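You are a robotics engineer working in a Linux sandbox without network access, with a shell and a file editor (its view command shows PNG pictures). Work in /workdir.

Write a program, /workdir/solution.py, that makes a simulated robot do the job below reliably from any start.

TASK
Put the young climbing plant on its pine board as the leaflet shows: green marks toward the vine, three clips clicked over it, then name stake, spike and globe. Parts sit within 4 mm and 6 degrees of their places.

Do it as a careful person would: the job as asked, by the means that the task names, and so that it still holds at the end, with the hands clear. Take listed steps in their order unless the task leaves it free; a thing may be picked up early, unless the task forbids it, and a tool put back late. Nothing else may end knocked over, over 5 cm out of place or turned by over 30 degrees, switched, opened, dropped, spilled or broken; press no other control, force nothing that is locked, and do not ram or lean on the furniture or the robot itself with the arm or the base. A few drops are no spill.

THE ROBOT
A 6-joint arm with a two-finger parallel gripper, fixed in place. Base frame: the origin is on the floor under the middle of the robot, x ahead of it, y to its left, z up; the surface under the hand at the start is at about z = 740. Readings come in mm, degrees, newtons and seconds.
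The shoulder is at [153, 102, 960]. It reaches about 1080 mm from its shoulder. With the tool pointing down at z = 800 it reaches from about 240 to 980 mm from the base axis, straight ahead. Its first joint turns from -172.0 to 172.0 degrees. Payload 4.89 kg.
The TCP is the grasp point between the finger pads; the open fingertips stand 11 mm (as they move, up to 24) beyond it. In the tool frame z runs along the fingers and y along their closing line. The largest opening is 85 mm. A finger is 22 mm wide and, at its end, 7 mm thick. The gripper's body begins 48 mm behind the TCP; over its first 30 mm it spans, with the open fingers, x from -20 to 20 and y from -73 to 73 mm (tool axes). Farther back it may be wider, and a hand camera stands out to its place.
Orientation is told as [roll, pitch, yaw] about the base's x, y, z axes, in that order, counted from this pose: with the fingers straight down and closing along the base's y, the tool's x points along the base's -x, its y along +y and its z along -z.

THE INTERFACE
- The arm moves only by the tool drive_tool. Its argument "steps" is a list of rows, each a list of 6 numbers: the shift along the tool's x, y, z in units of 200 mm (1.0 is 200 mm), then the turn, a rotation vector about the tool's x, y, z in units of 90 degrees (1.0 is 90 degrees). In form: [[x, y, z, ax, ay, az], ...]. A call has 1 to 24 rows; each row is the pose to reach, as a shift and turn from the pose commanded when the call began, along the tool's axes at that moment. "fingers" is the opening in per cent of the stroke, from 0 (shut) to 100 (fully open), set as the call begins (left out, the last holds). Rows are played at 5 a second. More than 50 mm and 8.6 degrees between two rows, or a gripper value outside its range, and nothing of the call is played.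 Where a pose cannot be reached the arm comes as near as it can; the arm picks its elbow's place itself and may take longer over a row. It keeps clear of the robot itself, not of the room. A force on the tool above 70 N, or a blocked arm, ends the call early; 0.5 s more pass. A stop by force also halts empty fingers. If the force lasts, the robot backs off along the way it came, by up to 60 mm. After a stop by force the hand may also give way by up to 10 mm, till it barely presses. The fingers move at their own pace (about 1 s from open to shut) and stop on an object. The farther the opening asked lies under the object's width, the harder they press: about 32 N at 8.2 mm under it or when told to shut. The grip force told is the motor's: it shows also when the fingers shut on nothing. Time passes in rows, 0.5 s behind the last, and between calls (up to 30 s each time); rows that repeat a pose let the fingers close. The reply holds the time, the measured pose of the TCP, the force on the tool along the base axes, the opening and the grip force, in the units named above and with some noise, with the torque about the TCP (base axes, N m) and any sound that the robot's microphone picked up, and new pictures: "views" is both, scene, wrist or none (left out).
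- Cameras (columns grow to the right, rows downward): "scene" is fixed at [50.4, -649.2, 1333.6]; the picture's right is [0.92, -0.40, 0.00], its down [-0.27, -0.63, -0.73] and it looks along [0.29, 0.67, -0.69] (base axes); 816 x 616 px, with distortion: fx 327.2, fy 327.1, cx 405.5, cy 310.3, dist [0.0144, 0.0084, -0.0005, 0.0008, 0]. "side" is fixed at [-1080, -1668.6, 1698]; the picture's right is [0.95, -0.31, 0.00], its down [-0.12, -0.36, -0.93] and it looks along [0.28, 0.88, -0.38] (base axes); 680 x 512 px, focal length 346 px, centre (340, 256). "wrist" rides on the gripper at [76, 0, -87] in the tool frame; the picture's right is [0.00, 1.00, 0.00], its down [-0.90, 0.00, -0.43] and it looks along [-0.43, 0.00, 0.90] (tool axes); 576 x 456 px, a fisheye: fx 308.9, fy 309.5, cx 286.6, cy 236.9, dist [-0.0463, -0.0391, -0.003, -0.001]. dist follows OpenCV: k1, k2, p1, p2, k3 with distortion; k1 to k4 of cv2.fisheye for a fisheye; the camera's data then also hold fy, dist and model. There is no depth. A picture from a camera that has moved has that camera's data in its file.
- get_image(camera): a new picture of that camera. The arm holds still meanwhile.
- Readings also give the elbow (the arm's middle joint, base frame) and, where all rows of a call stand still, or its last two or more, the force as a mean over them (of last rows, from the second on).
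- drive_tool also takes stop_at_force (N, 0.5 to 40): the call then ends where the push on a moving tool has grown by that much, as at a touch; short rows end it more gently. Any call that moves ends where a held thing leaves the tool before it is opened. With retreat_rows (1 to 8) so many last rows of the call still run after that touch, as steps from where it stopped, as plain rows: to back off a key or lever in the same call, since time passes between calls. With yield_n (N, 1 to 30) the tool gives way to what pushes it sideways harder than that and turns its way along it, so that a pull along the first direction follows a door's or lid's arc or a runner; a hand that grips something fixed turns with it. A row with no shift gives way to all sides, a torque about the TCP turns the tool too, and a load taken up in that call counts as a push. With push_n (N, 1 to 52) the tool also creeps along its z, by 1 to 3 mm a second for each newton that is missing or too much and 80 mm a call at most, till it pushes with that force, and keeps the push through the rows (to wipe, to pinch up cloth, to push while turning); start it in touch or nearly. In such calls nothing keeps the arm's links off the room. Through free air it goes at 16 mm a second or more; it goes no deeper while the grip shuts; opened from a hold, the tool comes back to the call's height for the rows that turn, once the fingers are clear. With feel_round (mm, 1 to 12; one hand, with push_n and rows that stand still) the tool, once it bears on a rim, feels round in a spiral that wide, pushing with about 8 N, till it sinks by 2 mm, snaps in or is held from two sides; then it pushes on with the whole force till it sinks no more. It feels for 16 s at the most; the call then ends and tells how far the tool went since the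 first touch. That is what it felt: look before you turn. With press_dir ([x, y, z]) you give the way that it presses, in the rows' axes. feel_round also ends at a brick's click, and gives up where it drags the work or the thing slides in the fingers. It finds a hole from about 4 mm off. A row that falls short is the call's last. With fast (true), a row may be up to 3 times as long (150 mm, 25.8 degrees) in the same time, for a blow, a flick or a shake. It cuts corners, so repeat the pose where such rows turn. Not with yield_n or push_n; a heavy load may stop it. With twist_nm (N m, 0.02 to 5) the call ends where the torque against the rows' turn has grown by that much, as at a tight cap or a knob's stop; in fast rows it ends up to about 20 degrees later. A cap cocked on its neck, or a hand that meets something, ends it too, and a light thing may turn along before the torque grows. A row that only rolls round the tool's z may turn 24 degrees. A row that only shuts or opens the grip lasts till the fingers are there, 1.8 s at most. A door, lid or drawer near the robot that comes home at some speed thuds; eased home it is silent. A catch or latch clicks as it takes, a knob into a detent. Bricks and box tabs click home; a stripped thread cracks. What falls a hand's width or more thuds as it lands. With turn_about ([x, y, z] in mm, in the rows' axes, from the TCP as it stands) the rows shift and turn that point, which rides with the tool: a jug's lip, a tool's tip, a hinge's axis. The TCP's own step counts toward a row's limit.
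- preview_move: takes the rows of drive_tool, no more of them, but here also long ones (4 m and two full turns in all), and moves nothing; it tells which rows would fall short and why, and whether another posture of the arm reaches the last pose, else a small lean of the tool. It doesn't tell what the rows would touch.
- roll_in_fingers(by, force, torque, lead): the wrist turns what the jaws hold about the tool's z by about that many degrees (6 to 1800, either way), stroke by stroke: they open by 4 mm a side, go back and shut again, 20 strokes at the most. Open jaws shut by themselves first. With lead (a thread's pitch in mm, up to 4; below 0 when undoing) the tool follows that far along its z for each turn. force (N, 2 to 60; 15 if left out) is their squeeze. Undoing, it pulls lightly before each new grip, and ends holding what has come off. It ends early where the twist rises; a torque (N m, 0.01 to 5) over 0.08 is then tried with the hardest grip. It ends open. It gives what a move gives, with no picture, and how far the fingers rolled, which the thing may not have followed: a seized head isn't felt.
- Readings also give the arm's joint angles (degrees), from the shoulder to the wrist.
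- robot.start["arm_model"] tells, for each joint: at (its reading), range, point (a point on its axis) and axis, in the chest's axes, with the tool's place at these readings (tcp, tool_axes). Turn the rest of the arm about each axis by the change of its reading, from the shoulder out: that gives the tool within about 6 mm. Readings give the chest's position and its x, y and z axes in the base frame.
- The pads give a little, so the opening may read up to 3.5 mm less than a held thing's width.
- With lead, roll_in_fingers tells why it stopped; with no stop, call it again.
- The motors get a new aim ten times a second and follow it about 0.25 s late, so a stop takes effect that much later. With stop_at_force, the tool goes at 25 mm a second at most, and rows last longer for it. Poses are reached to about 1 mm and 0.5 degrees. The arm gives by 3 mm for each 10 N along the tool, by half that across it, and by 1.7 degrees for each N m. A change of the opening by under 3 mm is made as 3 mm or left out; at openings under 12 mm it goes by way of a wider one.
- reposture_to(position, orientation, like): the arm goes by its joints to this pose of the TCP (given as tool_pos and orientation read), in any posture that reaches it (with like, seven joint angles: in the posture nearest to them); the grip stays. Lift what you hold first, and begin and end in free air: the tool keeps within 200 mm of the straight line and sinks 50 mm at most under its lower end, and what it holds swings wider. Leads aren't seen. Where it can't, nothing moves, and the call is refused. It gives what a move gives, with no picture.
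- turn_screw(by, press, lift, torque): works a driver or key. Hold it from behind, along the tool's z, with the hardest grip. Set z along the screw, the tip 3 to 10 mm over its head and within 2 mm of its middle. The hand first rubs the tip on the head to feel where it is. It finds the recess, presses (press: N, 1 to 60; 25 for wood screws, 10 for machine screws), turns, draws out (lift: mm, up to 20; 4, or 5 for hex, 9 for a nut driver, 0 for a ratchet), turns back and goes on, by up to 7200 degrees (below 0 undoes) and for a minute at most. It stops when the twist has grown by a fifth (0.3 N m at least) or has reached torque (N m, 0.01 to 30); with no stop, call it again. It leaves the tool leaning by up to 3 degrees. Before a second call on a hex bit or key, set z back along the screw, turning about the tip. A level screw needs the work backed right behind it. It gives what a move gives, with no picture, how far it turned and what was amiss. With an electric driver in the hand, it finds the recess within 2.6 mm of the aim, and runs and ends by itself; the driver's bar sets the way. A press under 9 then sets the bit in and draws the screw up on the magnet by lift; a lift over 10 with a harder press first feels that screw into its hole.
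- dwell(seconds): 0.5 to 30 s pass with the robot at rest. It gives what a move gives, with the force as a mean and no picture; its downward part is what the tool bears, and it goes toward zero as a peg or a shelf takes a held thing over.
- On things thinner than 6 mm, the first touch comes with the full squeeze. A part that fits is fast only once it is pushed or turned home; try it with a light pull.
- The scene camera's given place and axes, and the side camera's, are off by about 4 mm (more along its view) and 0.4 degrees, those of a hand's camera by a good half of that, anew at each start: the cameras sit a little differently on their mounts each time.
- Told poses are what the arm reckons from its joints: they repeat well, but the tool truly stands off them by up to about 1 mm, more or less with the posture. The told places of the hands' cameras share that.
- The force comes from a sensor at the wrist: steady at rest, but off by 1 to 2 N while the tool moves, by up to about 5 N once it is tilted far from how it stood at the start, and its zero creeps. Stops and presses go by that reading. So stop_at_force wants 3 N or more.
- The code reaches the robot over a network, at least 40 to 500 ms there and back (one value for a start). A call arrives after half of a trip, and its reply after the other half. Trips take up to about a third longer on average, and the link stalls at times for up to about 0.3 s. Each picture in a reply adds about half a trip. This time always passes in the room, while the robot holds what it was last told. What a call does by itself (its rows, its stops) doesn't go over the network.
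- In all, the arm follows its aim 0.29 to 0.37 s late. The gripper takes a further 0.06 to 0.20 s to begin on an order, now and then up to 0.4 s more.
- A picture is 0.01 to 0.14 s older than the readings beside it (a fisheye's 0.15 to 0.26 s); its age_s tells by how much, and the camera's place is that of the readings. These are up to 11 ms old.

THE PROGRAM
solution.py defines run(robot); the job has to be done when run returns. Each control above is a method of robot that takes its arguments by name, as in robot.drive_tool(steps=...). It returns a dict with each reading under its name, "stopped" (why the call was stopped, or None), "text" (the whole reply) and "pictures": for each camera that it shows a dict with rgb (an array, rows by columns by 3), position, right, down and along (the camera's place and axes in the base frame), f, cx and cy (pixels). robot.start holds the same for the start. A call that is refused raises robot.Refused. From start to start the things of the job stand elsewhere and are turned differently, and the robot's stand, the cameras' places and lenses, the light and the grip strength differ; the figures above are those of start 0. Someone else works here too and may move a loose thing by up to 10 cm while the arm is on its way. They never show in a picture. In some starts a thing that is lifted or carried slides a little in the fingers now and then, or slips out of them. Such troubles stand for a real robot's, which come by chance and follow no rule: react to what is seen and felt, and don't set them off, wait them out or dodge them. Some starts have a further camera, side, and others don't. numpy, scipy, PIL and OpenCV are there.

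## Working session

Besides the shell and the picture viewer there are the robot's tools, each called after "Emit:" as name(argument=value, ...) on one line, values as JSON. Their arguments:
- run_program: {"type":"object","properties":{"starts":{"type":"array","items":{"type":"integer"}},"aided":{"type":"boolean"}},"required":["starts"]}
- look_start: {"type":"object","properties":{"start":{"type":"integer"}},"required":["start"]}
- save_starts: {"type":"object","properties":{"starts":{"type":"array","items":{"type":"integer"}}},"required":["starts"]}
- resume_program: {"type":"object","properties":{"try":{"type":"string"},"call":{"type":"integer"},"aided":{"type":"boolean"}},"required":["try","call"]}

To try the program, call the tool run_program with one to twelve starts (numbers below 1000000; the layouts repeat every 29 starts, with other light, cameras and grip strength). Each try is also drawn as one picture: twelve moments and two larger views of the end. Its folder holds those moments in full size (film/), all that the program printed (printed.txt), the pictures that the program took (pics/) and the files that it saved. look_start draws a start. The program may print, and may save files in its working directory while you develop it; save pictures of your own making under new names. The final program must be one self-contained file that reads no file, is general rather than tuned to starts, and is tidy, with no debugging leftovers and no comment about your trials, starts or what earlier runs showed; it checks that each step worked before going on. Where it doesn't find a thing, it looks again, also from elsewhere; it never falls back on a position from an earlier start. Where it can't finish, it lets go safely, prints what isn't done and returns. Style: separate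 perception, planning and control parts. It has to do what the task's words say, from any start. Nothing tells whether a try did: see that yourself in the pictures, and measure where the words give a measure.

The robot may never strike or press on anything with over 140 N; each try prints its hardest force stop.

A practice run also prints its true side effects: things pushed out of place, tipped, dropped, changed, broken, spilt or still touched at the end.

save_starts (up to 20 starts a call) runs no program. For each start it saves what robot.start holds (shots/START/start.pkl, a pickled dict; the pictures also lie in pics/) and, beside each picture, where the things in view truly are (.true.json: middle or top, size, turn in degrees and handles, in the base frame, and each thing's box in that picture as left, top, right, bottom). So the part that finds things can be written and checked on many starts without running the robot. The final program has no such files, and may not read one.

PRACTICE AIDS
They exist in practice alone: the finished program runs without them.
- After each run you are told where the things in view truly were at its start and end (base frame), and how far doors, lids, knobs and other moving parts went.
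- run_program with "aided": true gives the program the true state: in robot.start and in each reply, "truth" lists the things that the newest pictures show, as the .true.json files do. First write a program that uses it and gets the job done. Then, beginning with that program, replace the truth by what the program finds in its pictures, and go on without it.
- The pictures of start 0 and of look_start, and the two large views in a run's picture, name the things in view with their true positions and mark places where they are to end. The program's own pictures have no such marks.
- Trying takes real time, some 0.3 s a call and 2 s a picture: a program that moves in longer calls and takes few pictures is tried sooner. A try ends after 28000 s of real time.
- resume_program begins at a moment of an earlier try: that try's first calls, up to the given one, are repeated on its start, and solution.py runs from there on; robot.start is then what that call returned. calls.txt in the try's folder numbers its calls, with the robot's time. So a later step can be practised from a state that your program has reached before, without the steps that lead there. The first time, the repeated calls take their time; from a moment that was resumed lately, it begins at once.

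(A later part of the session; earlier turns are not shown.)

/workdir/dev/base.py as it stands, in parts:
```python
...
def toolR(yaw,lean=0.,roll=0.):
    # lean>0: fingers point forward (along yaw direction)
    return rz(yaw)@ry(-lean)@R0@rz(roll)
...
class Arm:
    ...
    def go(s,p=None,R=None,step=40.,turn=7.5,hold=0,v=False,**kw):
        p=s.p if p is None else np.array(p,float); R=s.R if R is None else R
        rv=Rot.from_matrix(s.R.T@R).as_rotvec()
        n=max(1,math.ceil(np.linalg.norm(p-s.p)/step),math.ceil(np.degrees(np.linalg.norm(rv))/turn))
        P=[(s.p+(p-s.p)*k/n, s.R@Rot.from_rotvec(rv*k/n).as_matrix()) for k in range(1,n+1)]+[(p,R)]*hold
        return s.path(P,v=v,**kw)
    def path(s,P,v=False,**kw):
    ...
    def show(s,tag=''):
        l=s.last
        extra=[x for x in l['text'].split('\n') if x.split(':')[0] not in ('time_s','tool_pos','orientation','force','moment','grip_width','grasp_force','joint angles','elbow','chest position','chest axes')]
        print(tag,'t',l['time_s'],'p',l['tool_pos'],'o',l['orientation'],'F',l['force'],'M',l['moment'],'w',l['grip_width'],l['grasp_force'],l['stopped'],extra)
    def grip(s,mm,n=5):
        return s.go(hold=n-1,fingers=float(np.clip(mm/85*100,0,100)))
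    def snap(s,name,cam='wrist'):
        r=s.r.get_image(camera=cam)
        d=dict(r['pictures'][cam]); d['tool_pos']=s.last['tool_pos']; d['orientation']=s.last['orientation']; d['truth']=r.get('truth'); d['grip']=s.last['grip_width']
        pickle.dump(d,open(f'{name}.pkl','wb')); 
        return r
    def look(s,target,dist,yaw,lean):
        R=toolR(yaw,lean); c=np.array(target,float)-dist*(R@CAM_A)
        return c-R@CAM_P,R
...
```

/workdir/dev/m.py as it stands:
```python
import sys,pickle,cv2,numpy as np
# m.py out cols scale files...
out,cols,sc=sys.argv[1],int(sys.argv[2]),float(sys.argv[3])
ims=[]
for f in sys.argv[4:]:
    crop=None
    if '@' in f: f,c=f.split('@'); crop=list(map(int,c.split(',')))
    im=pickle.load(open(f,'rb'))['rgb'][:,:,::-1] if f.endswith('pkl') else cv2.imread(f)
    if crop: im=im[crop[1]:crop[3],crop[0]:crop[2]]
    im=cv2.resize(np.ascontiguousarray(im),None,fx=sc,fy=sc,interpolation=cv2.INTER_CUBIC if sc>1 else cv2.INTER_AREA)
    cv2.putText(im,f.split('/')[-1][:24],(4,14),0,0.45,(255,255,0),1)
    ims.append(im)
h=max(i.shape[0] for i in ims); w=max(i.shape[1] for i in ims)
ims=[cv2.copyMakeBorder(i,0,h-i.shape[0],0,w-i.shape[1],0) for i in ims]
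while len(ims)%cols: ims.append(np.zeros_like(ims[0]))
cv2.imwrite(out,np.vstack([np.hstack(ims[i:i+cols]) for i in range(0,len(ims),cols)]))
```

View /workdir/v/a.png

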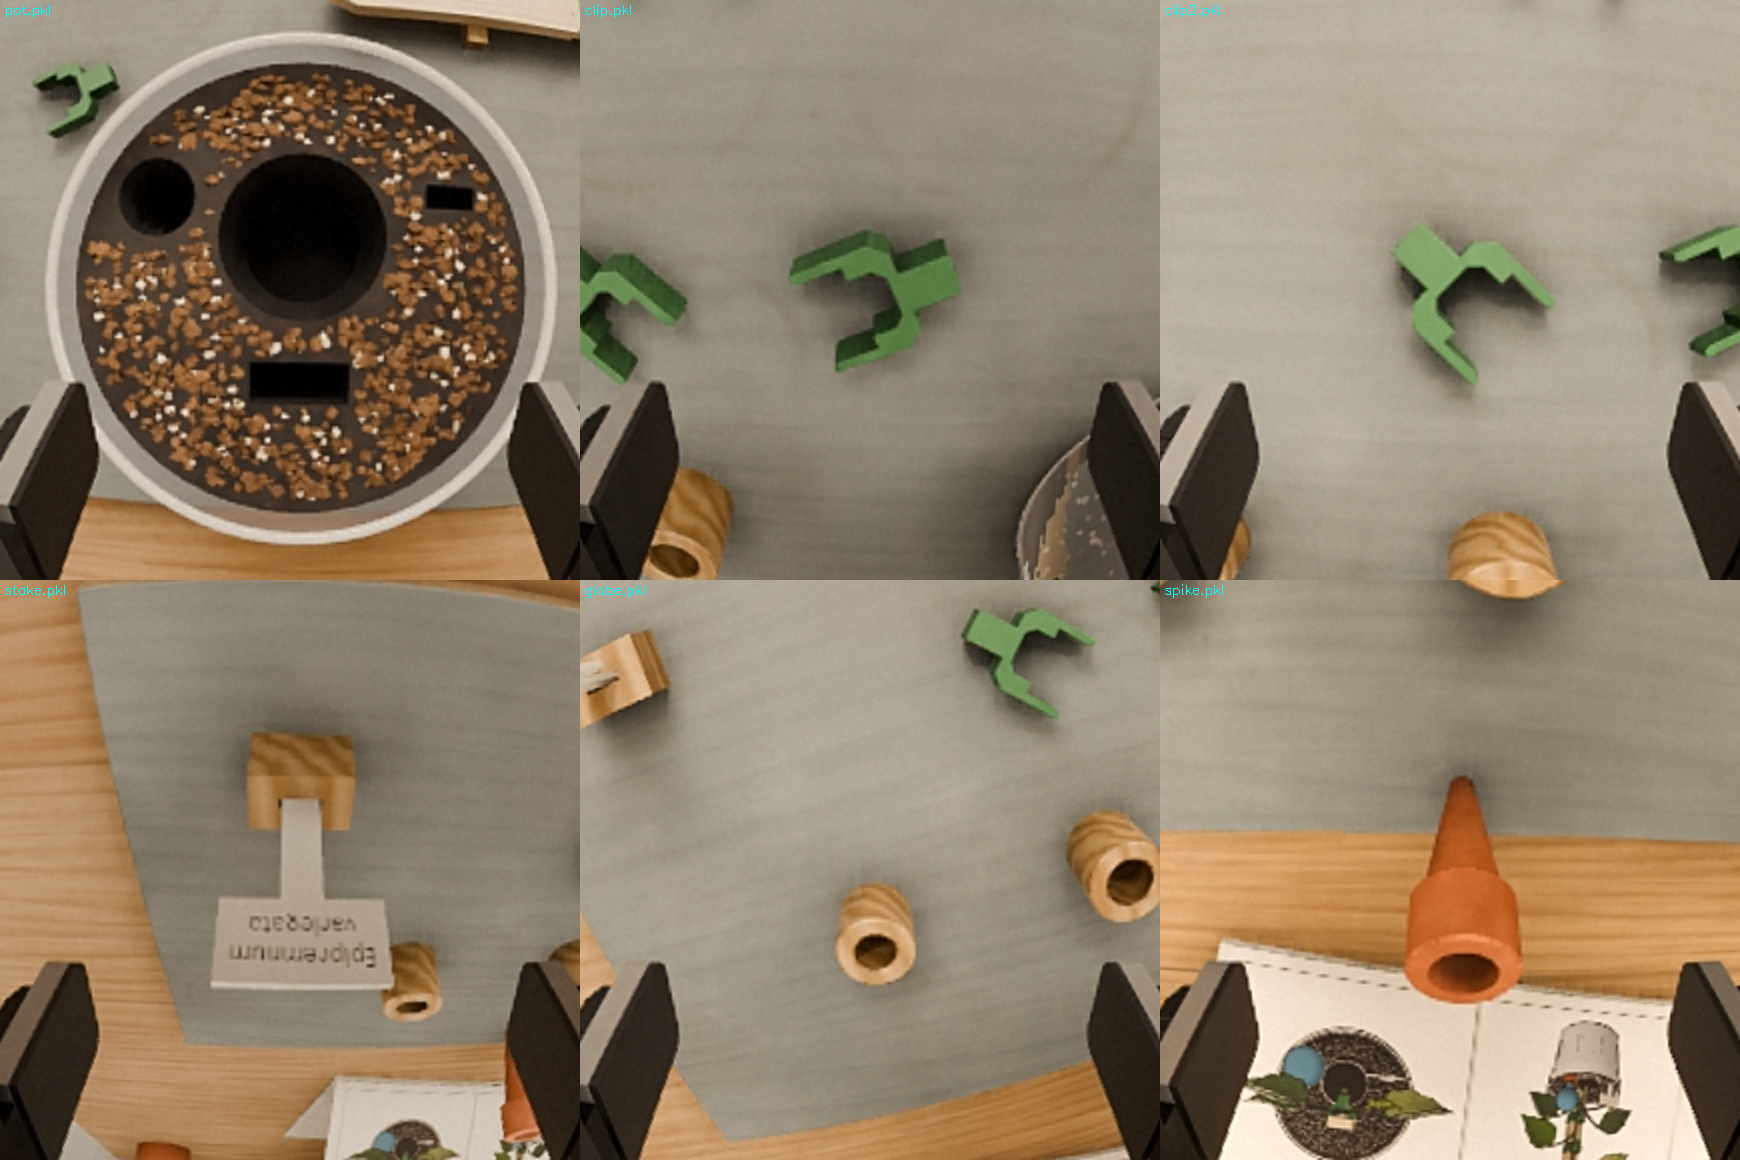

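View /workdir/v/b.png

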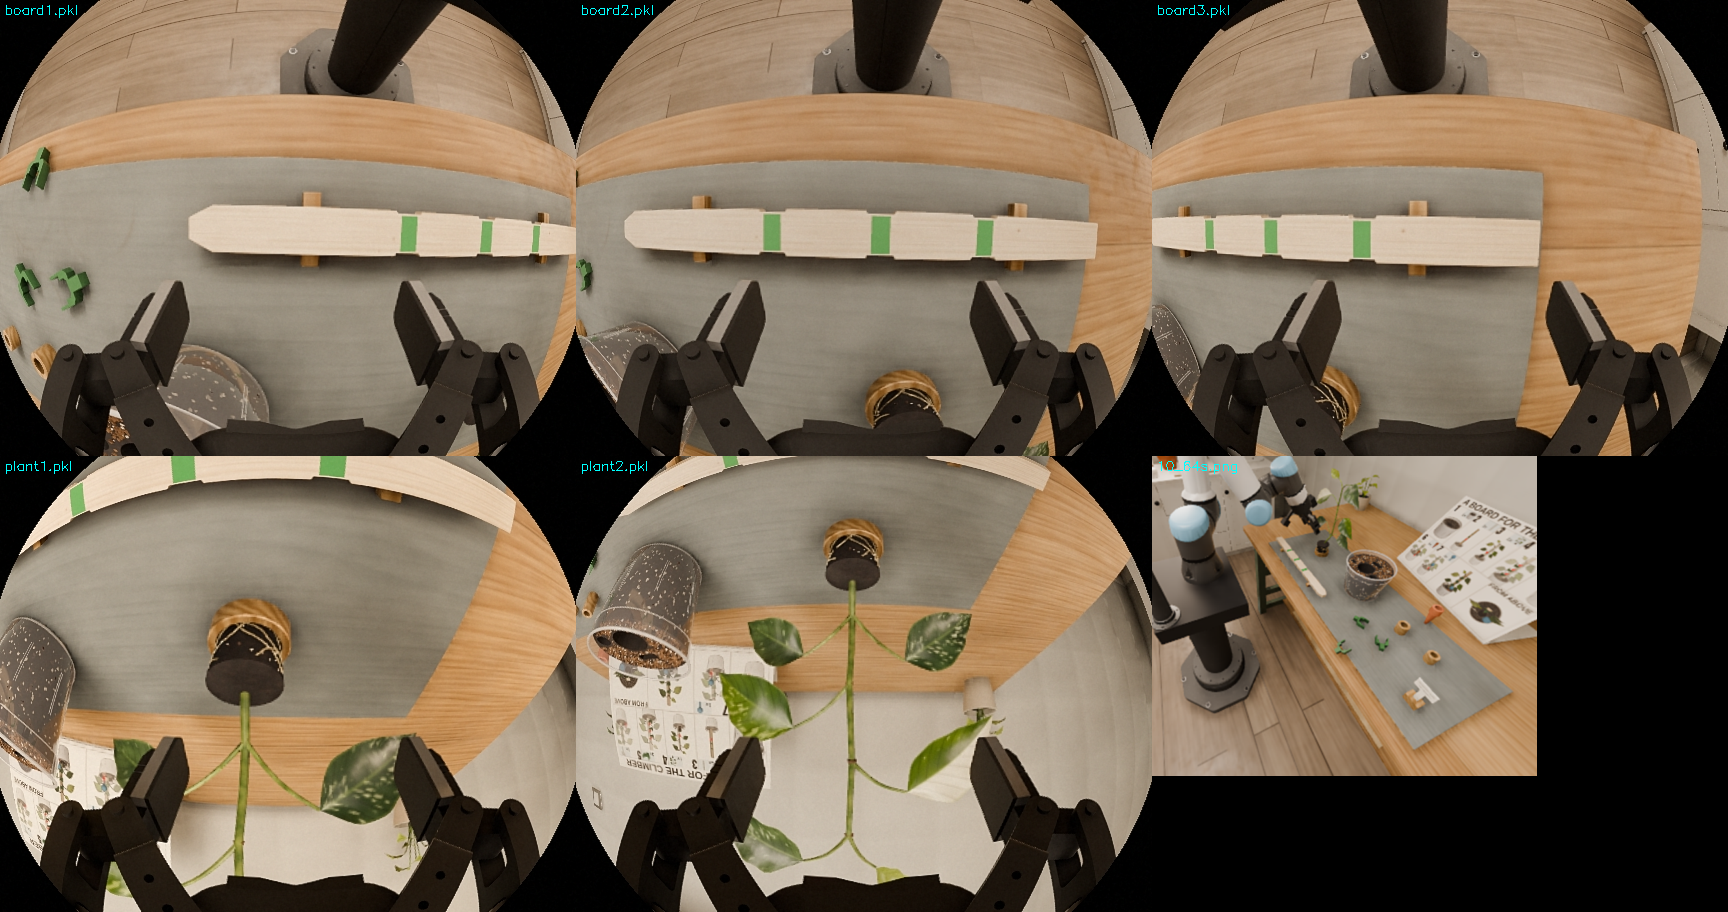

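View /workdir/runs/003_start0/film.png

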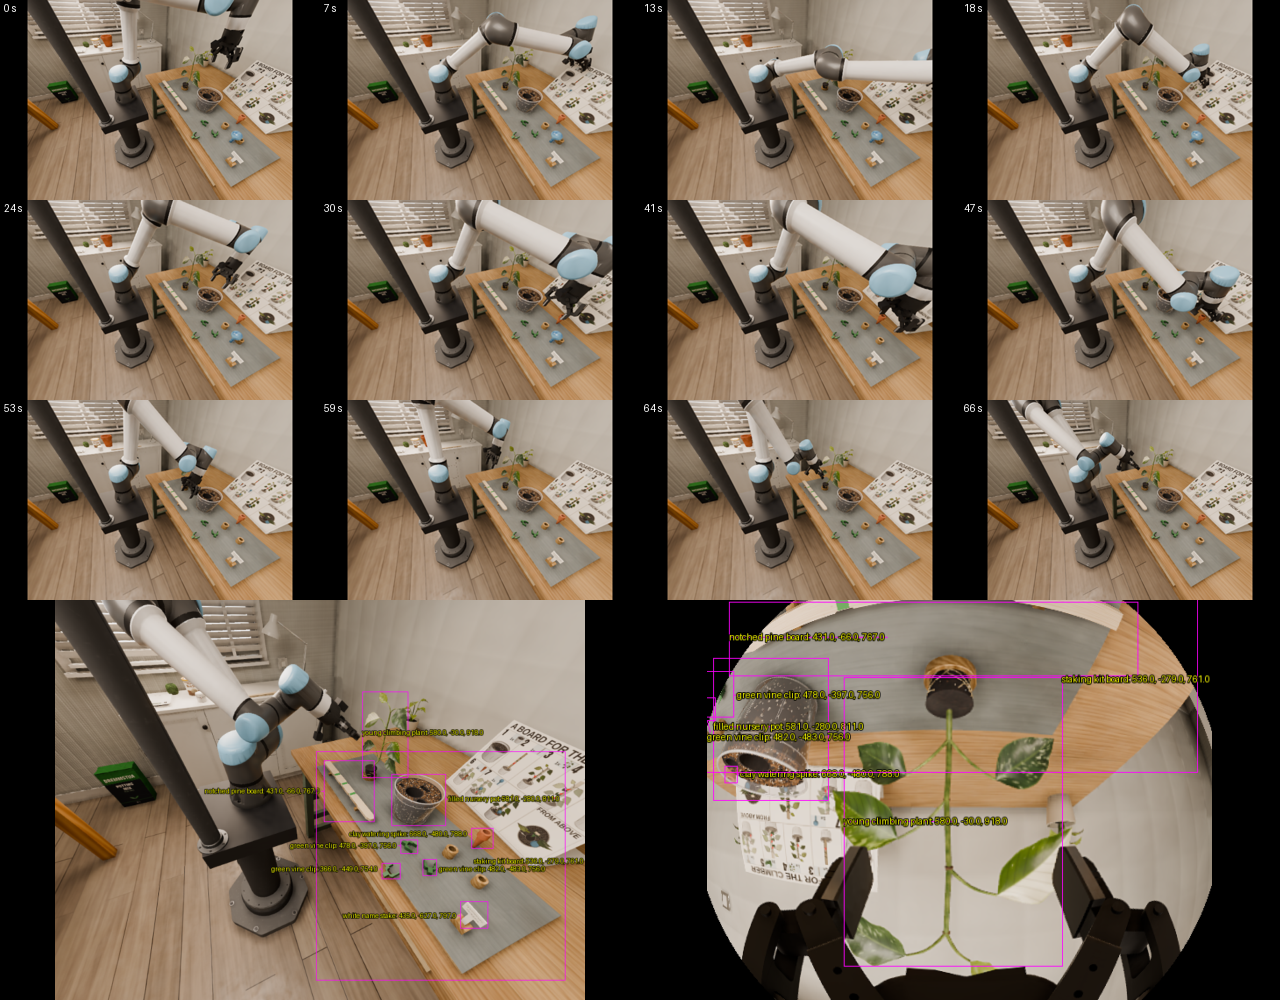

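```bash
cd /workdir
cat > dev/cam0.py <<'E'
import numpy as np, cv2, pickle
from scipy.spatial.transform import Rotation as Rot
class Cam:
    def __init__(s,d,mount=None):
        s.d=d; s.rgb=d['rgb']; s.p=np.array(d['position'],float); R=np.array([d['right'],d['down'],d['along']],float).T
        u,_,vt=np.linalg.svd(R); s.R=u@vt
        if mount is not None:
            s.p=s.p+s.R@mount[:3]; s.R=s.R@Rot.from_rotvec(np.radians(mount[3:])).as_matrix()
        s.f=np.array([d['f'],d.get('fy',d['f'])]); s.c=np.array([d['cx'],d['cy']]); s.k=np.array(d.get('dist',[0]*5),float); s.fish=d.get('model')=='fisheye'
    def proj(s,P):
        P=np.asarray(P,float); q=(P-s.p)@s.R
        if s.fish:
            r=np.hypot(q[...,0],q[...,1])+1e-9; t=np.arctan2(r,q[...,2]); t2=t*t; k=s.k
            td=t*(1+t2*(k[0]+t2*(k[1]+t2*(k[2]+t2*k[3]))))
            return q[...,:2]*(td/r)[...,None]*s.f+s.c
        x=q[...,0]/q[...,2]; y=q[...,1]/q[...,2]; r2=x*x+y*y; k=s.k; g=1+r2*(k[0]+r2*(k[1]+r2*k[4]))
        return np.stack([x*g+2*k[2]*x*y+k[3]*(r2+2*x*x),y*g+k[2]*(r2+2*y*y)+2*k[3]*x*y],-1)*s.f+s.c
    def ray(s,uv):
        m=(np.asarray(uv,float)-s.c)/s.f; td=np.linalg.norm(m,axis=-1)+1e-9; t=td.copy(); k=s.k
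        for _ in range(12):
            t2=t*t; t=td/(1+t2*(k[0]+t2*(k[1]+t2*(k[2]+t2*k[3]))))
        q=np.concatenate([m*(np.sin(t)/td)[...,None],np.cos(t)[...,None]],-1)
        return q@s.R.T
    def hit(s,uv,z):
        r=s.ray(uv); return s.p+r*((z-s.p[2])/r[...,2])[...,None]
    def ortho(s,o,ex,ey,half,res):
        a=np.arange(-half[0],half[0]+1e-6,res); b=np.arange(-half[1],half[1]+1e-6,res)
        P=np.array(o,float)+a[None,:,None]*np.array(ex,float)+b[:,None,None]*np.array(ey,float)
        uv=s.proj(P).astype(np.float32)
        return cv2.remap(s.rgb,uv[...,0],uv[...,1],cv2.INTER_CUBIC)
def load(f,mount=None): return Cam(pickle.load(open(f,'rb')),mount)
def grid(im,half,res,step=10):
    im=np.ascontiguousarray(im[:,:,::-1]).copy(); ov=im.copy()
    for a in range(-int(half[0]//step)*step,int(half[0])+1,step):
        x=int(round((a+half[0])/res)); cv2.line(ov,(x,0),(x,im.shape[0]),(255,255,0),1); cv2.putText(im,str(a),(x+2,12),0,0.38,(0,255,255),1); cv2.putText(ov,str(a),(x+2,12),0,0.38,(0,255,255),1)
    for b in range(-int(half[1]//step)*step,int(half[1])+1,step):
        y=int(round((b+half[1])/res)); cv2.line(ov,(0,y),(im.shape[1],y),(255,255,0),1); cv2.putText(im,str(b),(2,y-2),0,0.38,(0,255,255),1); cv2.putText(ov,str(b),(2,y-2),0,0.38,(0,255,255),1)
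    return cv2.addWeighted(im,0.7,ov,0.3,0)
E
cat > dev/e2.py <<'E'
def run(robot):
    a=Arm(robot)
    k=0
    for yaw,lean,d in ((0,-25,200),(0,0,210),(-60,-10,210),(-130,-10,210),(-130,-25,280),(-60,-45,230),(0,-45,230),(70,-10,210),(120,-20,210)):
        p,R=a.look([581,-280,862],d,yaw,lean); a.go(p,R,hold=1); a.show(); a.snap(f'pot{k}'); k+=1
    a.go([520,-280,1000],toolR(0,0))
    for w in (85,60,40,20,10,0):
        a.grip(w,6); a.show(); a.snap(f'grip{w}')
    a.grip(85)
    for nm,t,d,yaw,lean in (('clip0',[478,-397,756],160,22,-15),('clip1',[478,-397,756],170,-40,-5)):
        p,R=a.look(t,d,yaw,lean); a.go([a.p[0],a.p[1],950]); a.go([p[0],p[1],950],R); a.go(p,R,hold=1); a.snap(nm)
    for nm,t,d,yaw,lean in (('globe',[529,-553,797],210,-20,40),('globe1',[529,-553,797],210,-70,30),('spike',[668,-480,790],190,-30,40),('stake',[435,-627,800],200,-20,35),('stake1',[435,-627,800],200,-90,35)):
        p,R=a.look(t,d,yaw,lean); a.go([a.p[0],a.p[1],980]); a.go([p[0],p[1],980],R); a.go(p,R,hold=1); a.snap(nm)
    a.go([a.p[0],a.p[1],1000])
    a.go([450,-100,1000],toolR(0,0))
    for nm,t,d,yaw,lean in (('plant0',[580,0,800],200,0,35),('plant1',[580,-20,900],240,0,40),('plant2',[580,-20,1000],260,20,40),('plant3',[580,0,850],270,60,40),('plant4',[580,-20,960],300,60,40)):
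        p,R=a.look(t,d,yaw,lean); a.go(p,R,hold=1); a.snap(nm); a.show()
E
cat dev/base.py dev/e2.py > solution.py
```

```text
(no output)
```

Emit:
run_program(starts=[0])

```text
start 0: the program ran to its end; ended at 102 s after 72 calls; force stops 0; side effects: none; picture: runs/004_start0/film.png
truly, at the start (base frame, mm): filled nursery pot middle [581.0, -280.0, 811.0], turned -91.0 degrees; notched pine board middle [431.0, -66.0, 767.0], turned -1.0 degrees; young climbing plant middle [580.0, -30.0, 918.0], turned -91.0 degrees; white name stake middle [435.0, -627.0, 797.0], turned -91.0 degrees; clay watering spike middle [668.0, -480.0, 788.0], turned 149.0 degrees; blue watering globe middle [529.0, -553.0, 797.0], turned -31.0 degrees; green vine clip middle [478.0, -397.0, 756.0], turned -158.0 degrees; green vine clip middle [482.0, -483.0, 756.0], turned -44.0 degrees; green vine clip middle [366.0, -449.0, 754.0], turned -92.0 degrees; staking kit board middle [536.0, -279.0, 761.0], turned -91.0 degrees; staking leaflet middle [905.0, -414.0, 873.0], turned -104.0 degrees
truly, at the end (base frame, mm): filled nursery pot middle [581.0, -280.0, 811.0], turned -91.0 degrees; notched pine board middle [431.0, -66.0, 767.0], turned -1.0 degrees; young climbing plant middle [580.0, -30.0, 918.0], turned -91.0 degrees; white name stake middle [435.0, -627.0, 797.0], turned -91.0 degrees; clay watering spike middle [668.0, -480.0, 788.0], turned 149.0 degrees; blue watering globe middle [529.0, -553.0, 797.0], turned -31.0 degrees; green vine clip middle [478.0, -397.0, 756.0], turned -158.0 degrees; green vine clip middle [482.0, -483.0, 756.0], turned -44.0 degrees; green vine clip middle [366.0, -449.0, 754.0], turned -92.0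 degrees; staking kit board middle [536.0, -279.0, 761.0], turned -91.0 degrees
truly, parts that move: mailer right front ear turns from 90 (shut) to 0 (open) degrees: -0 at the start, -0 to -0 on the way, -0 at the end; mailer front wall turns from 90 (shut) to 0 (open) degrees: 0 at the start, 0 to 0 on the way, 0 at the end; mailer right outer wall turns from 90 (shut) to 0 (open) degrees: -0 at the start, -0 to -0 on the way, -0 at the end; mailer right inner wall turns from 90 (shut) to 0 (open) degrees: 0 at the start, 0 to 0 on the way, 0 at the end
t the tool's z of: [190.0, -150.0]"]
 t 21.5 p [582.1, -277.1, 965.4] o [-0.1, 10.3, 70.1] F [-0.1, 0.6, 0.0] M [-0.1, -0.05, -0.01] w 85.1 0.0 None ["joints allow a turn about the tool's z of: [280.0, -60.0]"]
 t 24.1 p [569.9, -261.9, 963.3] o [0.0, 20.0, 119.9] F [-0.1, -0.3, -0.3] M [0.03, -0.03, -0.01] w 85.1 0.2 None ["joints allow a turn about the tool's z of: [330.0, -10.0]"]
 t 30.6 p [520.3, -280.0, 999.8] o [-0.1, 0.1, 0.0] F [0.4, 0.0, -0.4] M [0.0, 0.07, -0.02] w 85.1 0.1 None ['mean force: [0.45, 0.05, -0.39]', "joints allow a turn about the tool's z of: [220.0, -130.0]"]
 t 33.2 p [520.3, -280.0, 999.8] o [-0.1, 0.1, 0.0] F [0.4, 0.0, -0.4] M [0.0, 0.08, -0.01] w 60.5 0.0 None ['mean force: [0.47, 0.05, -0.4]', "joints allow a turn about the tool's z of: [220.0, -130.0]"]
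 t 35.9 p [520.3, -280.0, 999.8] o [-0.1, 0.1, 0.0] F [0.4, 0.0, -0.2] M [-0.01, 0.08, -0.02] w 40.5 0.0 None ['mean force: [0.44, 0.03, -0.42]', "joints allow a turn about the tool's z of: [220.0, -130.0]"]
 t 38.6 p [520.3, -280.0, 999.8] o [-0.1, 0.1, 0.0] F [0.4, 0.1, -0.5] M [-0.01, 0.07, -0.01] w 20.5 0.0 None ['mean force: [0.42, 0.04, -0.42]', "joints allow a turn about the tool's z of: [220.0, -130.0]"]
 t 41.0 p [520.3, -280.0, 999.8] o [-0.1, 0.1, 0.0] F [0.3, 0.1, -0.4] M [-0.02, 0.06, -0.01] w 10.3 0.2 None ['mean force: [0.43, 0.03, -0.44]', "joints allow a turn about the tool's z of: [220.0, -130.0]"]
 t 43.6 p [520.3, -280.0, 999.8] o [-0.1, 0.1, 0.0] F [0.3, 0.0, -0.5] M [0.0, 0.06, -0.01] w 0.0 23.7 None ['mean force: [0.42, 0.1, -0.45]', "joints allow a turn about the tool's z of: [220.0, -130.0]"]
 t 93.3 p [517.6, -0.3, 870.8] o [-0.1, -35.0, 0.0] F [0.0, -3.0, -0.8] M [0.4, -0.03, 0.3] w 84.9 0.0 None ["joints allow a turn about the tool's z of: [190.0, -150.0]"]
 t 95.4 p [475.7, -20.1, 981.8] o [0.1, -40.1, 0.0] F [-0.6, -3.4, -2.0] M [0.43, -0.19, 0.35] w 84.9 0.1 None ["joints allow a turn about the tool's z of: [200.0, -140.0]"]
 t 97.2 p [464.6, -62.1, 1090.8] o [-0.1, -39.9, 19.8] F [-0.2, -4.0, -2.1] M [0.58, -0.12, 0.41] w 84.9 0.0 None ["joints allow a turn about the tool's z of: [240.0, -100.0]"]
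 t 99.8 p [514.5, -114.2, 944.0] o [0.3, -40.1, 59.8] F [-0.2, -3.3, -1.7] M [0.59, -0.02, 0.24] w 84.9 0.1 None ["joints allow a turn about the tool's z of: [290.0, -50.0]"]
 t 101.8 p [500.3, -157.6, 1066.7] o [0.2, -40.0, 59.7] F [-0.2, -3.1, -2.3] M [0.6, -0.04, 0.25] w 84.9 0.0 None ["joints allow a turn about the tool's z of: [290.0, -50.0]"]
```

```bash
cd /workdir; cat > dev/cal1.py <<'E'
import sys; sys.path.insert(0,'dev')
from cam0 import *
from scipy.optimize import least_squares
D=sys.argv[1]
cams=[load(f'{D}/pot{k}.pkl') for k in range(9)]
o=np.array([581,-280,861.]); res=0.4; H=(80,80)
ort=[cv2.cvtColor(c.ortho(o,[1,0,0],[0,1,0],H,res),cv2.COLOR_RGB2GRAY) for c in cams]
m=np.zeros_like(ort[0]); cv2.circle(m,(200,200),int(64/res),255,-1)
pts=cv2.goodFeaturesToTrack(ort[0],150,0.05,10,mask=m)
def w(p): return o+np.c_[p*res-80,np.zeros(len(p))]
obs=[]
for i,c in enumerate(cams):
    q,st,err=cv2.calcOpticalFlowPyrLK(ort[0],ort[i],pts,None,winSize=(21,21),maxLevel=3)
    b,st2,_=cv2.calcOpticalFlowPyrLK(ort[i],ort[0],q,None,winSize=(21,21),maxLevel=3)
    ok=(st[:,0]>0)&(np.linalg.norm(b-pts,axis=2)[:,0]<0.7)
    print(i,ok.sum(),np.median(q-pts,axis=0)*res)
    obs.append((ok,c.proj(w(q[:,0]))))
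def solve(mount):
    cs=[Cam(c.d,mount) for c in cams]
    A=np.zeros((len(pts),3,3)); b=np.zeros((len(pts),3))
    for c,(ok,uv) in zip(cs,obs):
        r=c.ray(uv); M=(np.eye(3)-r[:,:,None]*r[:,None,:])*ok[:,None,None]; A+=M; b+=M@c.p
    X=np.linalg.solve(A+1e-9*np.eye(3),b[...,None])[...,0]
    good=sum(ok.astype(int) for ok,_ in obs)>=7
    return X[good],[ (c.proj(X)-uv)[ok&good] for c,(ok,uv) in zip(cs,obs)]
f=lambda m: np.r_[np.concatenate(solve(m)[1]).ravel(), m[:3]/2.5*1,m[3:]/0.25*1]
r=least_squares(f,np.zeros(6),loss='soft_l1',f_scale=0.5,diff_step=None,x_scale=1)
print(r.x); X,e=solve(r.x); print('z',np.percentile(X[:,2],[5,25,50,75,95]))
for k in e: print(k.mean(0).round(2),k.std(0).round(2))
np.save('dev/mount0.npy',r.x)
cs=[Cam(c.d,r.x) for c in cams]
from scipy.spatial.transform import Rotation as Rot
f=np.array([np.cos(np.radians(-1)),np.sin(np.radians(-1)),0]); l=np.cross([0,0,1],f)
for z in (857,859):
  im=np.hstack([grid(cs[i].ortho([581,-280,z],-l,-f,(80,80),0.2),(80,80),0.2) for i in (0,6)])
  cv2.imwrite(f'v/p{z}.png',im)
E
python3 dev/cal1.py runs/004_start0
```

```text
0 150 [[0. 0.]]
1 143 [[-1.2835693  0.0664505]]
2 145 [[2.337378  0.6153656]]
3 145 [[ 4.1947846 -1.8826188]]
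4 145 [[ 3.7797546 -2.5015168]]
5 140 [[ 2.661824  -0.5059387]]
6 150 [[0.77417296 0.33694765]]
7 146 [[-1.4345429 -3.0324464]]
8 144 [[-0.16216736 -4.5906067 ]]
[-1.99334851  1.11439408  2.65744986 -0.03286911 -0.05703117 -0.06409101]
z [858.39115772 858.6564394  858.79435803 858.94265714 859.14053584]
[ 0.22 -0.05] [0.13 0.11]
[0.07 0.08] [0.17 0.12]
[-0.16 -0.21] [0.12 0.13]
[0.05 0.21] [0.14 0.13]
[0.04 0.02] [0.13 0.14]
[0.24 0.12] [0.15 0.14]
[-0.24 -0.11] [0.13 0.1 ]
[ 0.08 -0.11] [0.12 0.12]
[-0.31  0.04] [0.13 0.15]
```

View /workdir/v/p859.png

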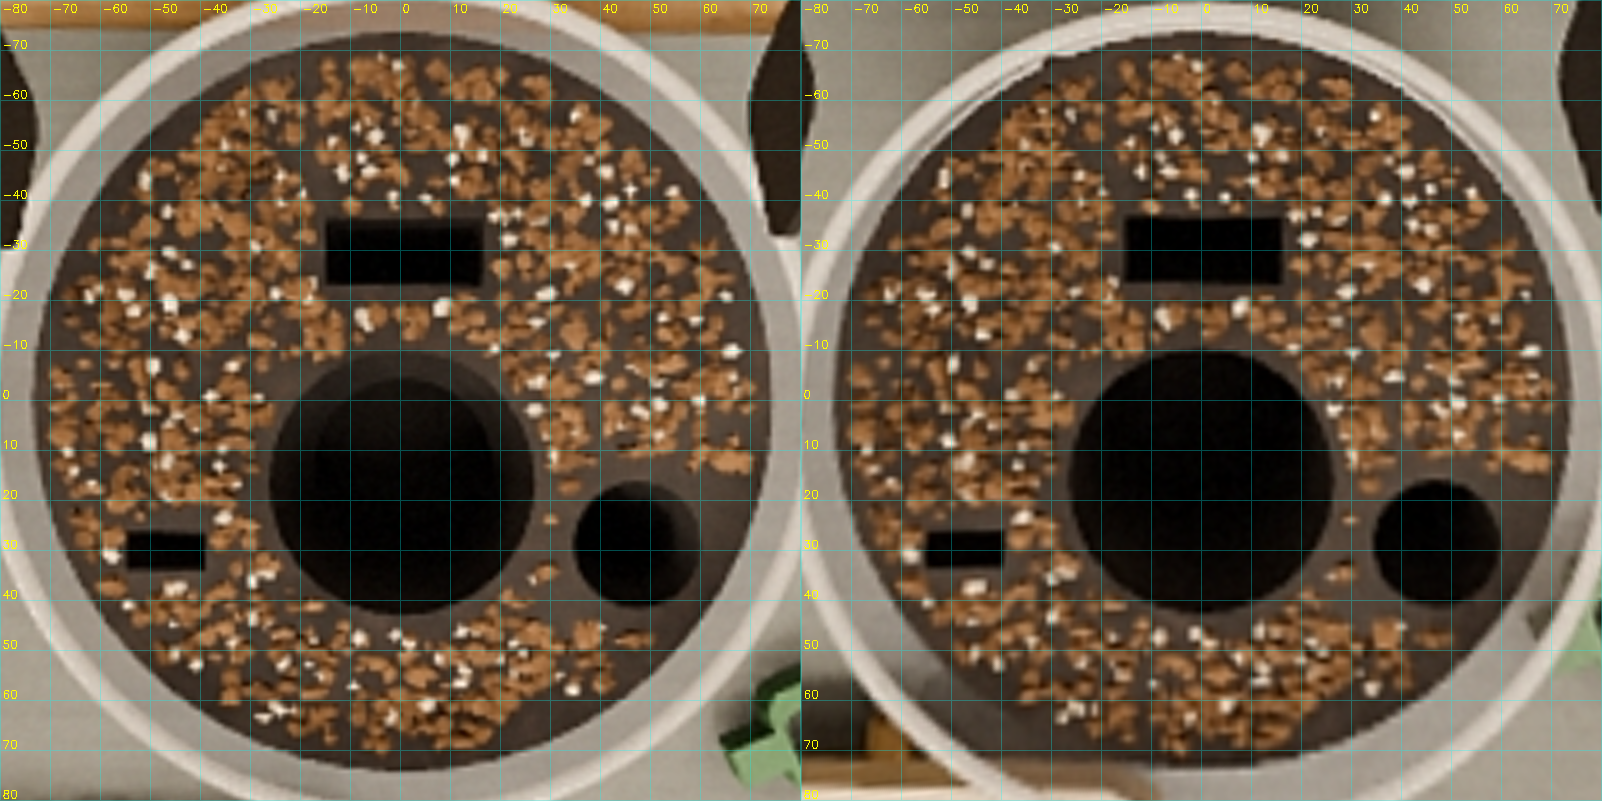

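```bash
cd /workdir; cat > dev/meas.py <<'E'
import sys; sys.path.insert(0,'dev')
from cam0 import *
m=np.load('dev/mount0.npy'); A='runs/003_start0/'; B='runs/004_start0/'
def d(a): return np.array([np.cos(np.radians(a)),np.sin(np.radians(a)),0])
Z=np.array([0,0,1.])
c=load(B+'clip0.pkl',m); i1=grid(c.ortho([478,-397,763],d(-158),d(-158-90),(30,30),0.1),(30,30),0.1,5)
c=load(A+'clip2.pkl',m); i2=grid(c.ortho([482,-483,763],d(-44),d(-44-90),(30,30),0.1),(30,30),0.1,5)
c=load(B+'clip1.pkl',m); i3=grid(c.ortho([478,-397,763],d(-158),d(-158-90),(30,30),0.1),(30,30),0.1,5)
top=np.hstack([i1,i2,i3])
bs=[]
for n,o in (('board1',-133),('board2',0),('board3',133)):
    c=load(A+n+'.pkl',m); bs.append(grid(c.ortho(np.array([431,-66,773])+d(89)*o,d(89),d(-1),(75,25),0.25),(75,25),0.25,10))
cv2.imwrite('v/a.png',np.vstack([top,np.hstack(bs)]))
i=[]
c=load(B+'globe.pkl',m); i.append(grid(c.ortho([529,-553,799],d(-110),-Z,(30,55),0.15),(30,55),0.15,10))
c=load(B+'spike.pkl',m); i.append(grid(c.ortho([668,-480,799],d(-120),-Z,(30,55),0.15),(30,55),0.15,10))
c=load(B+'stake.pkl',m); i.append(grid(c.ortho([435,-627,799],d(-91),-Z,(30,55),0.15),(30,55),0.15,10))
c=load(B+'plant0.pkl',m); i.append(grid(c.ortho([561,0,799],d(-91),-Z,(30,55),0.15),(30,55),0.15,10))
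cv2.imwrite('v/b.png',np.hstack(i))
E
python3 dev/meas.py; B=runs/004_start0;  python3 dev/m.py v/c.png 3 1 $B/plant0.pkl $B/plant1.pkl $B/plant2.pkl $B/plant3.pkl $B/plant4.pkl $B/grip10.pkl
```

```text
(no output)
```

View /workdir/v/a.png

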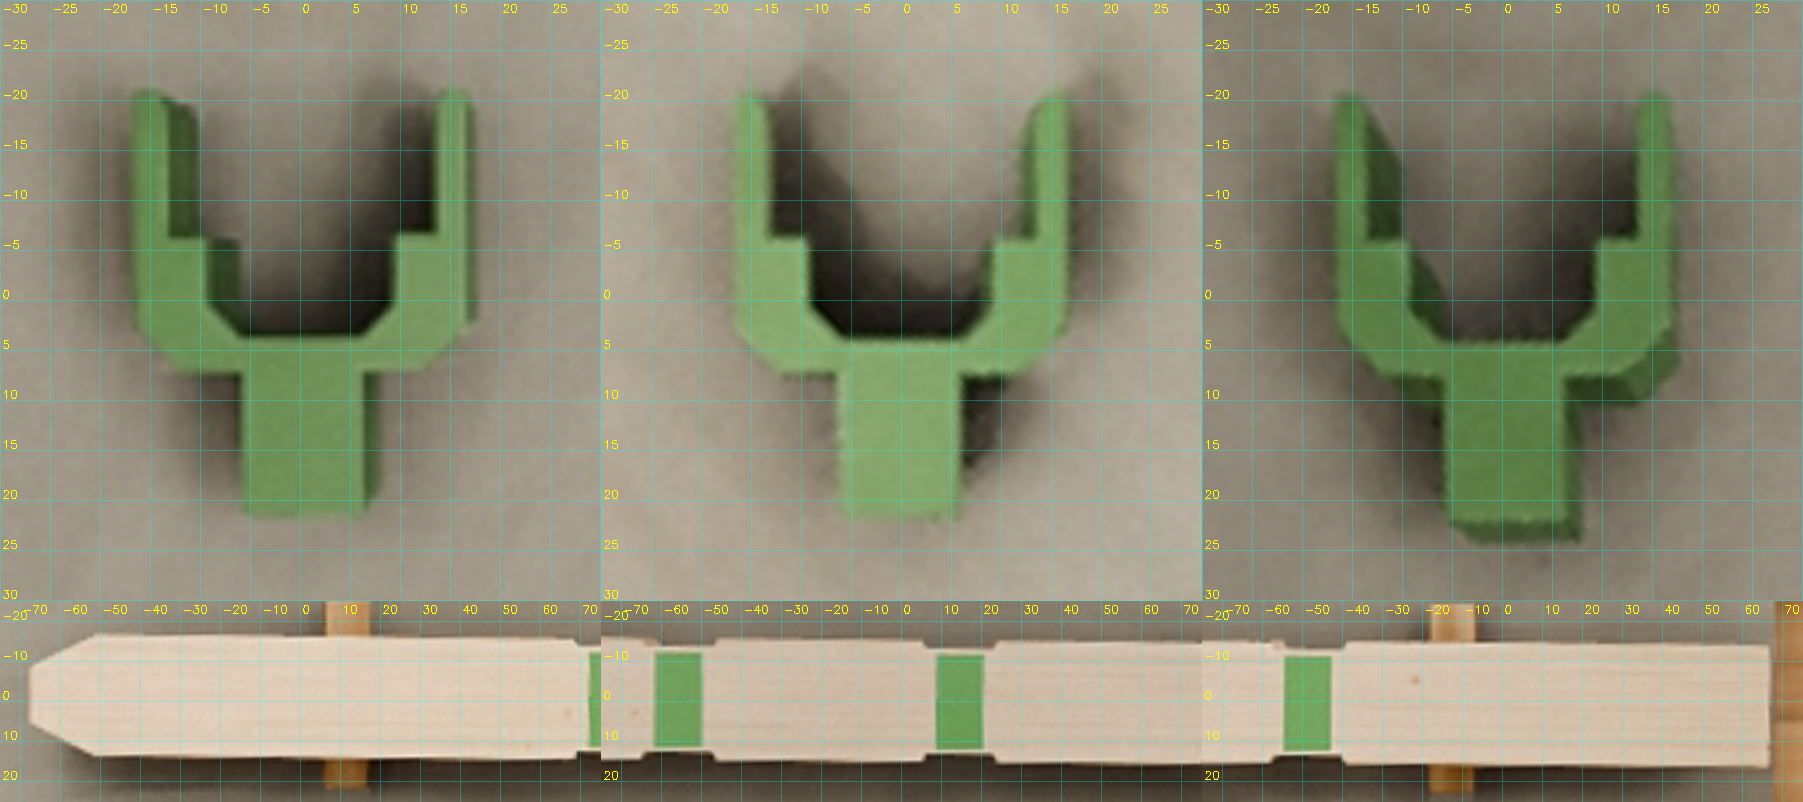

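View /workdir/v/b.png

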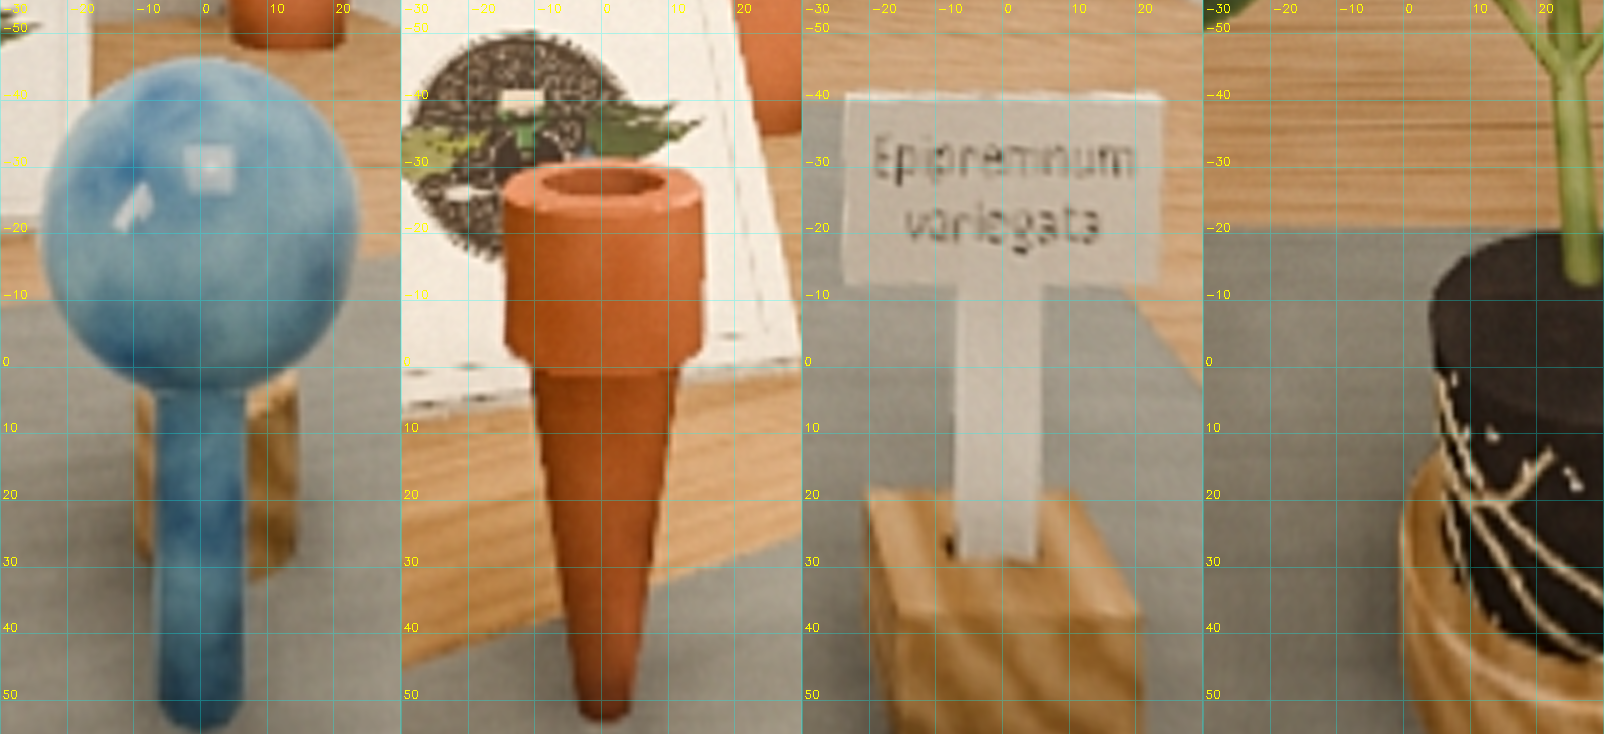

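View /workdir/v/c.png

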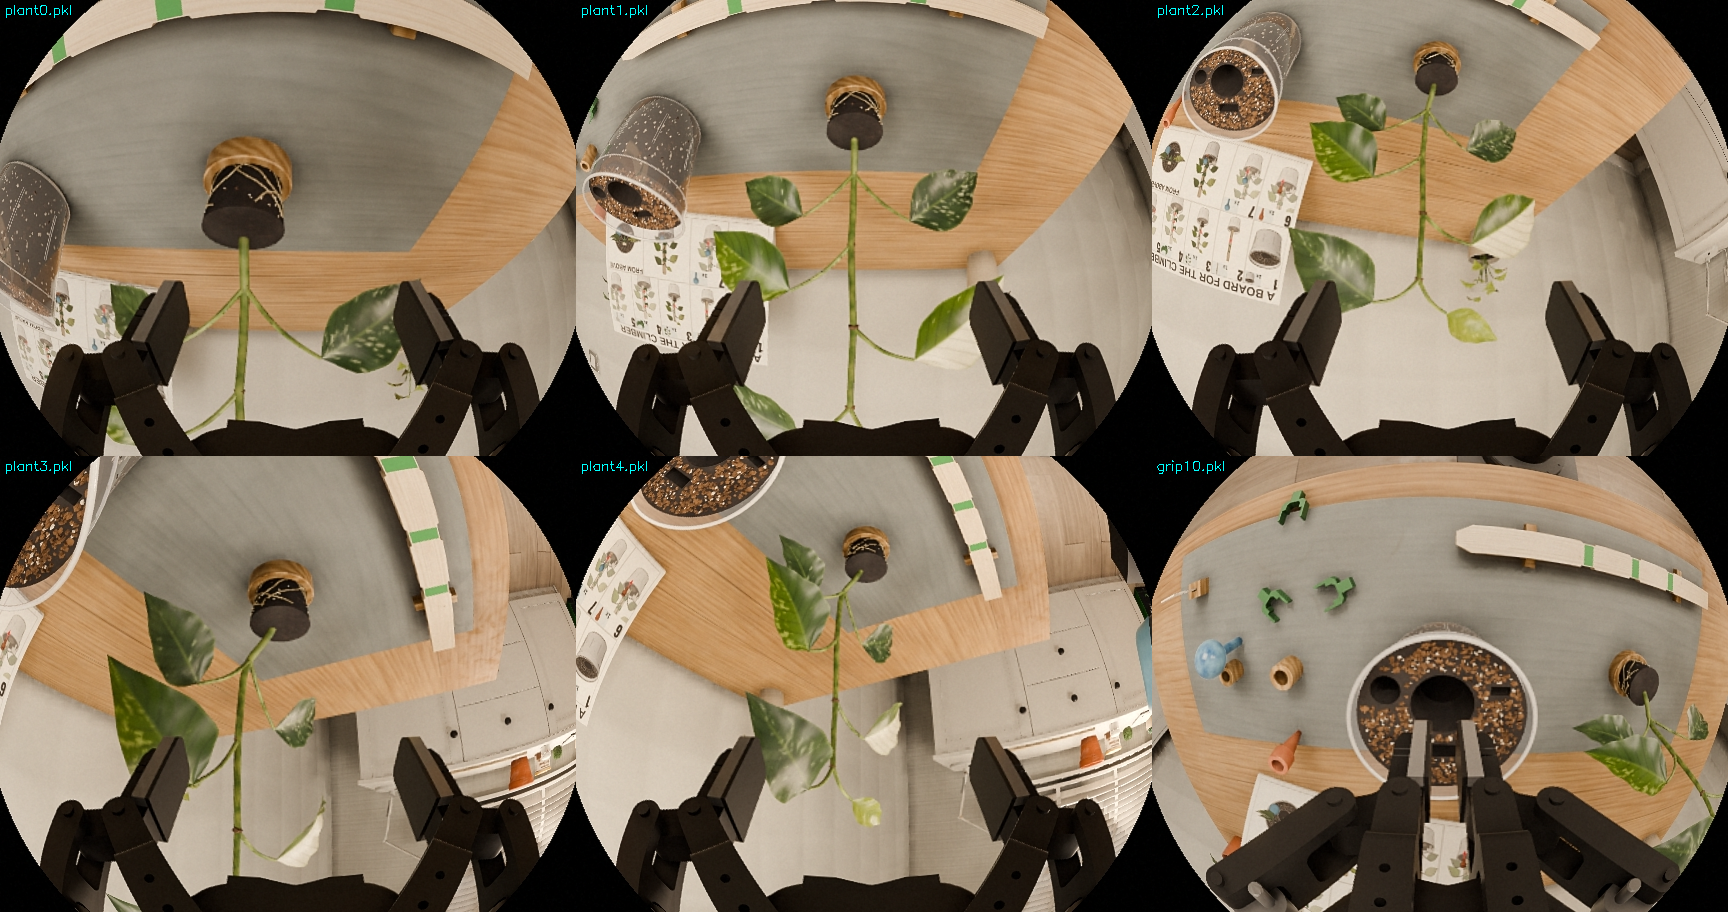

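```bash
cd /workdir; cat > dev/meas2.py <<'E'
import sys; sys.path.insert(0,'dev')
from cam0 import *
m=np.load('dev/mount0.npy'); B='runs/004_start0/'
C=[load(B+f'plant{k}.pkl',m) for k in range(5)]
def d(a): return np.array([np.cos(np.radians(a)),np.sin(np.radians(a)),0])
def tri(obs):
    A=np.zeros((3,3)); b=np.zeros(3)
    for k,uv in obs.items():
        r=C[k].ray(uv); M=np.eye(3)-np.outer(r,r); A+=M; b+=M@C[k].p
    X=np.linalg.solve(A,b); return X.round(1),[np.round(np.linalg.norm(C[k].proj(X)-uv),1) for k,uv in obs.items()]
print('base',tri({0:(244,240),1:(278,141),2:(281,88),3:(272,176),4:(282,117)}))
print('plugtop',tri({0:(243,226),1:(278,129),2:(284,76),3:(280,165),4:(290,109)}))
print('n1',tri({0:(245,290),1:(278,173),2:(274,112),3:(247,210),4:(266,139)}))
print('n2',tri({1:(275,243),2:(270,155),3:(239,279),4:(262,176)}))
print('n3',tri({1:(277,327),2:(271,214),3:(237,374),4:(260,244)}))
print('n4',tri({1:(275,412),2:(267,281),4:(257,312)}))
Z=np.array([0,0,1.])
im=[grid(C[k].ortho([588,-26,920],d(-91),-Z,(140,180),0.45),(140,180),0.45,20) for k in (1,2)]
im.append(grid(C[4].ortho([561,-26,920],d(-1),-Z,(70,180),0.45),(70,180),0.45,20))
cv2.imwrite('v/a.png',np.hstack(im))
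im=[grid(C[k].ortho([561,-26,z],d(-91),-d(-1),(40,40),0.2),(40,40),0.2,10) for k,z in ((0,805),(3,805),(0,765),(3,765))]
cv2.imwrite('v/b.png',np.hstack(im))
E
python3 dev/meas2.py
```

```text
base (array([581.4, -29.7, 803.5]), [np.float64(1.9), np.float64(1.1), np.float64(0.9), np.float64(1.8), np.float64(1.1)])
plugtop (array([570.6, -30.4, 796.6]), [np.float64(2.4), np.float64(0.3), np.float64(1.6), np.float64(0.8), np.float64(0.3)])
n1 (array([603.5, -30. , 829. ]), [np.float64(1.0), np.float64(4.2), np.float64(0.9), np.float64(3.2), np.float64(2.1)])
n2 (array([606.1, -32.8, 893.4]), [np.float64(2.5), np.float64(2.0), np.float64(0.1), np.float64(4.0)])
n3 (array([607.2, -29.3, 966.8]), [np.float64(0.0), np.float64(0.4), np.float64(0.9), np.float64(0.7)])
n4 (array([ 605.5,  -31.2, 1034.4]), [np.float64(2.4), np.float64(1.2), np.float64(1.2)])
```

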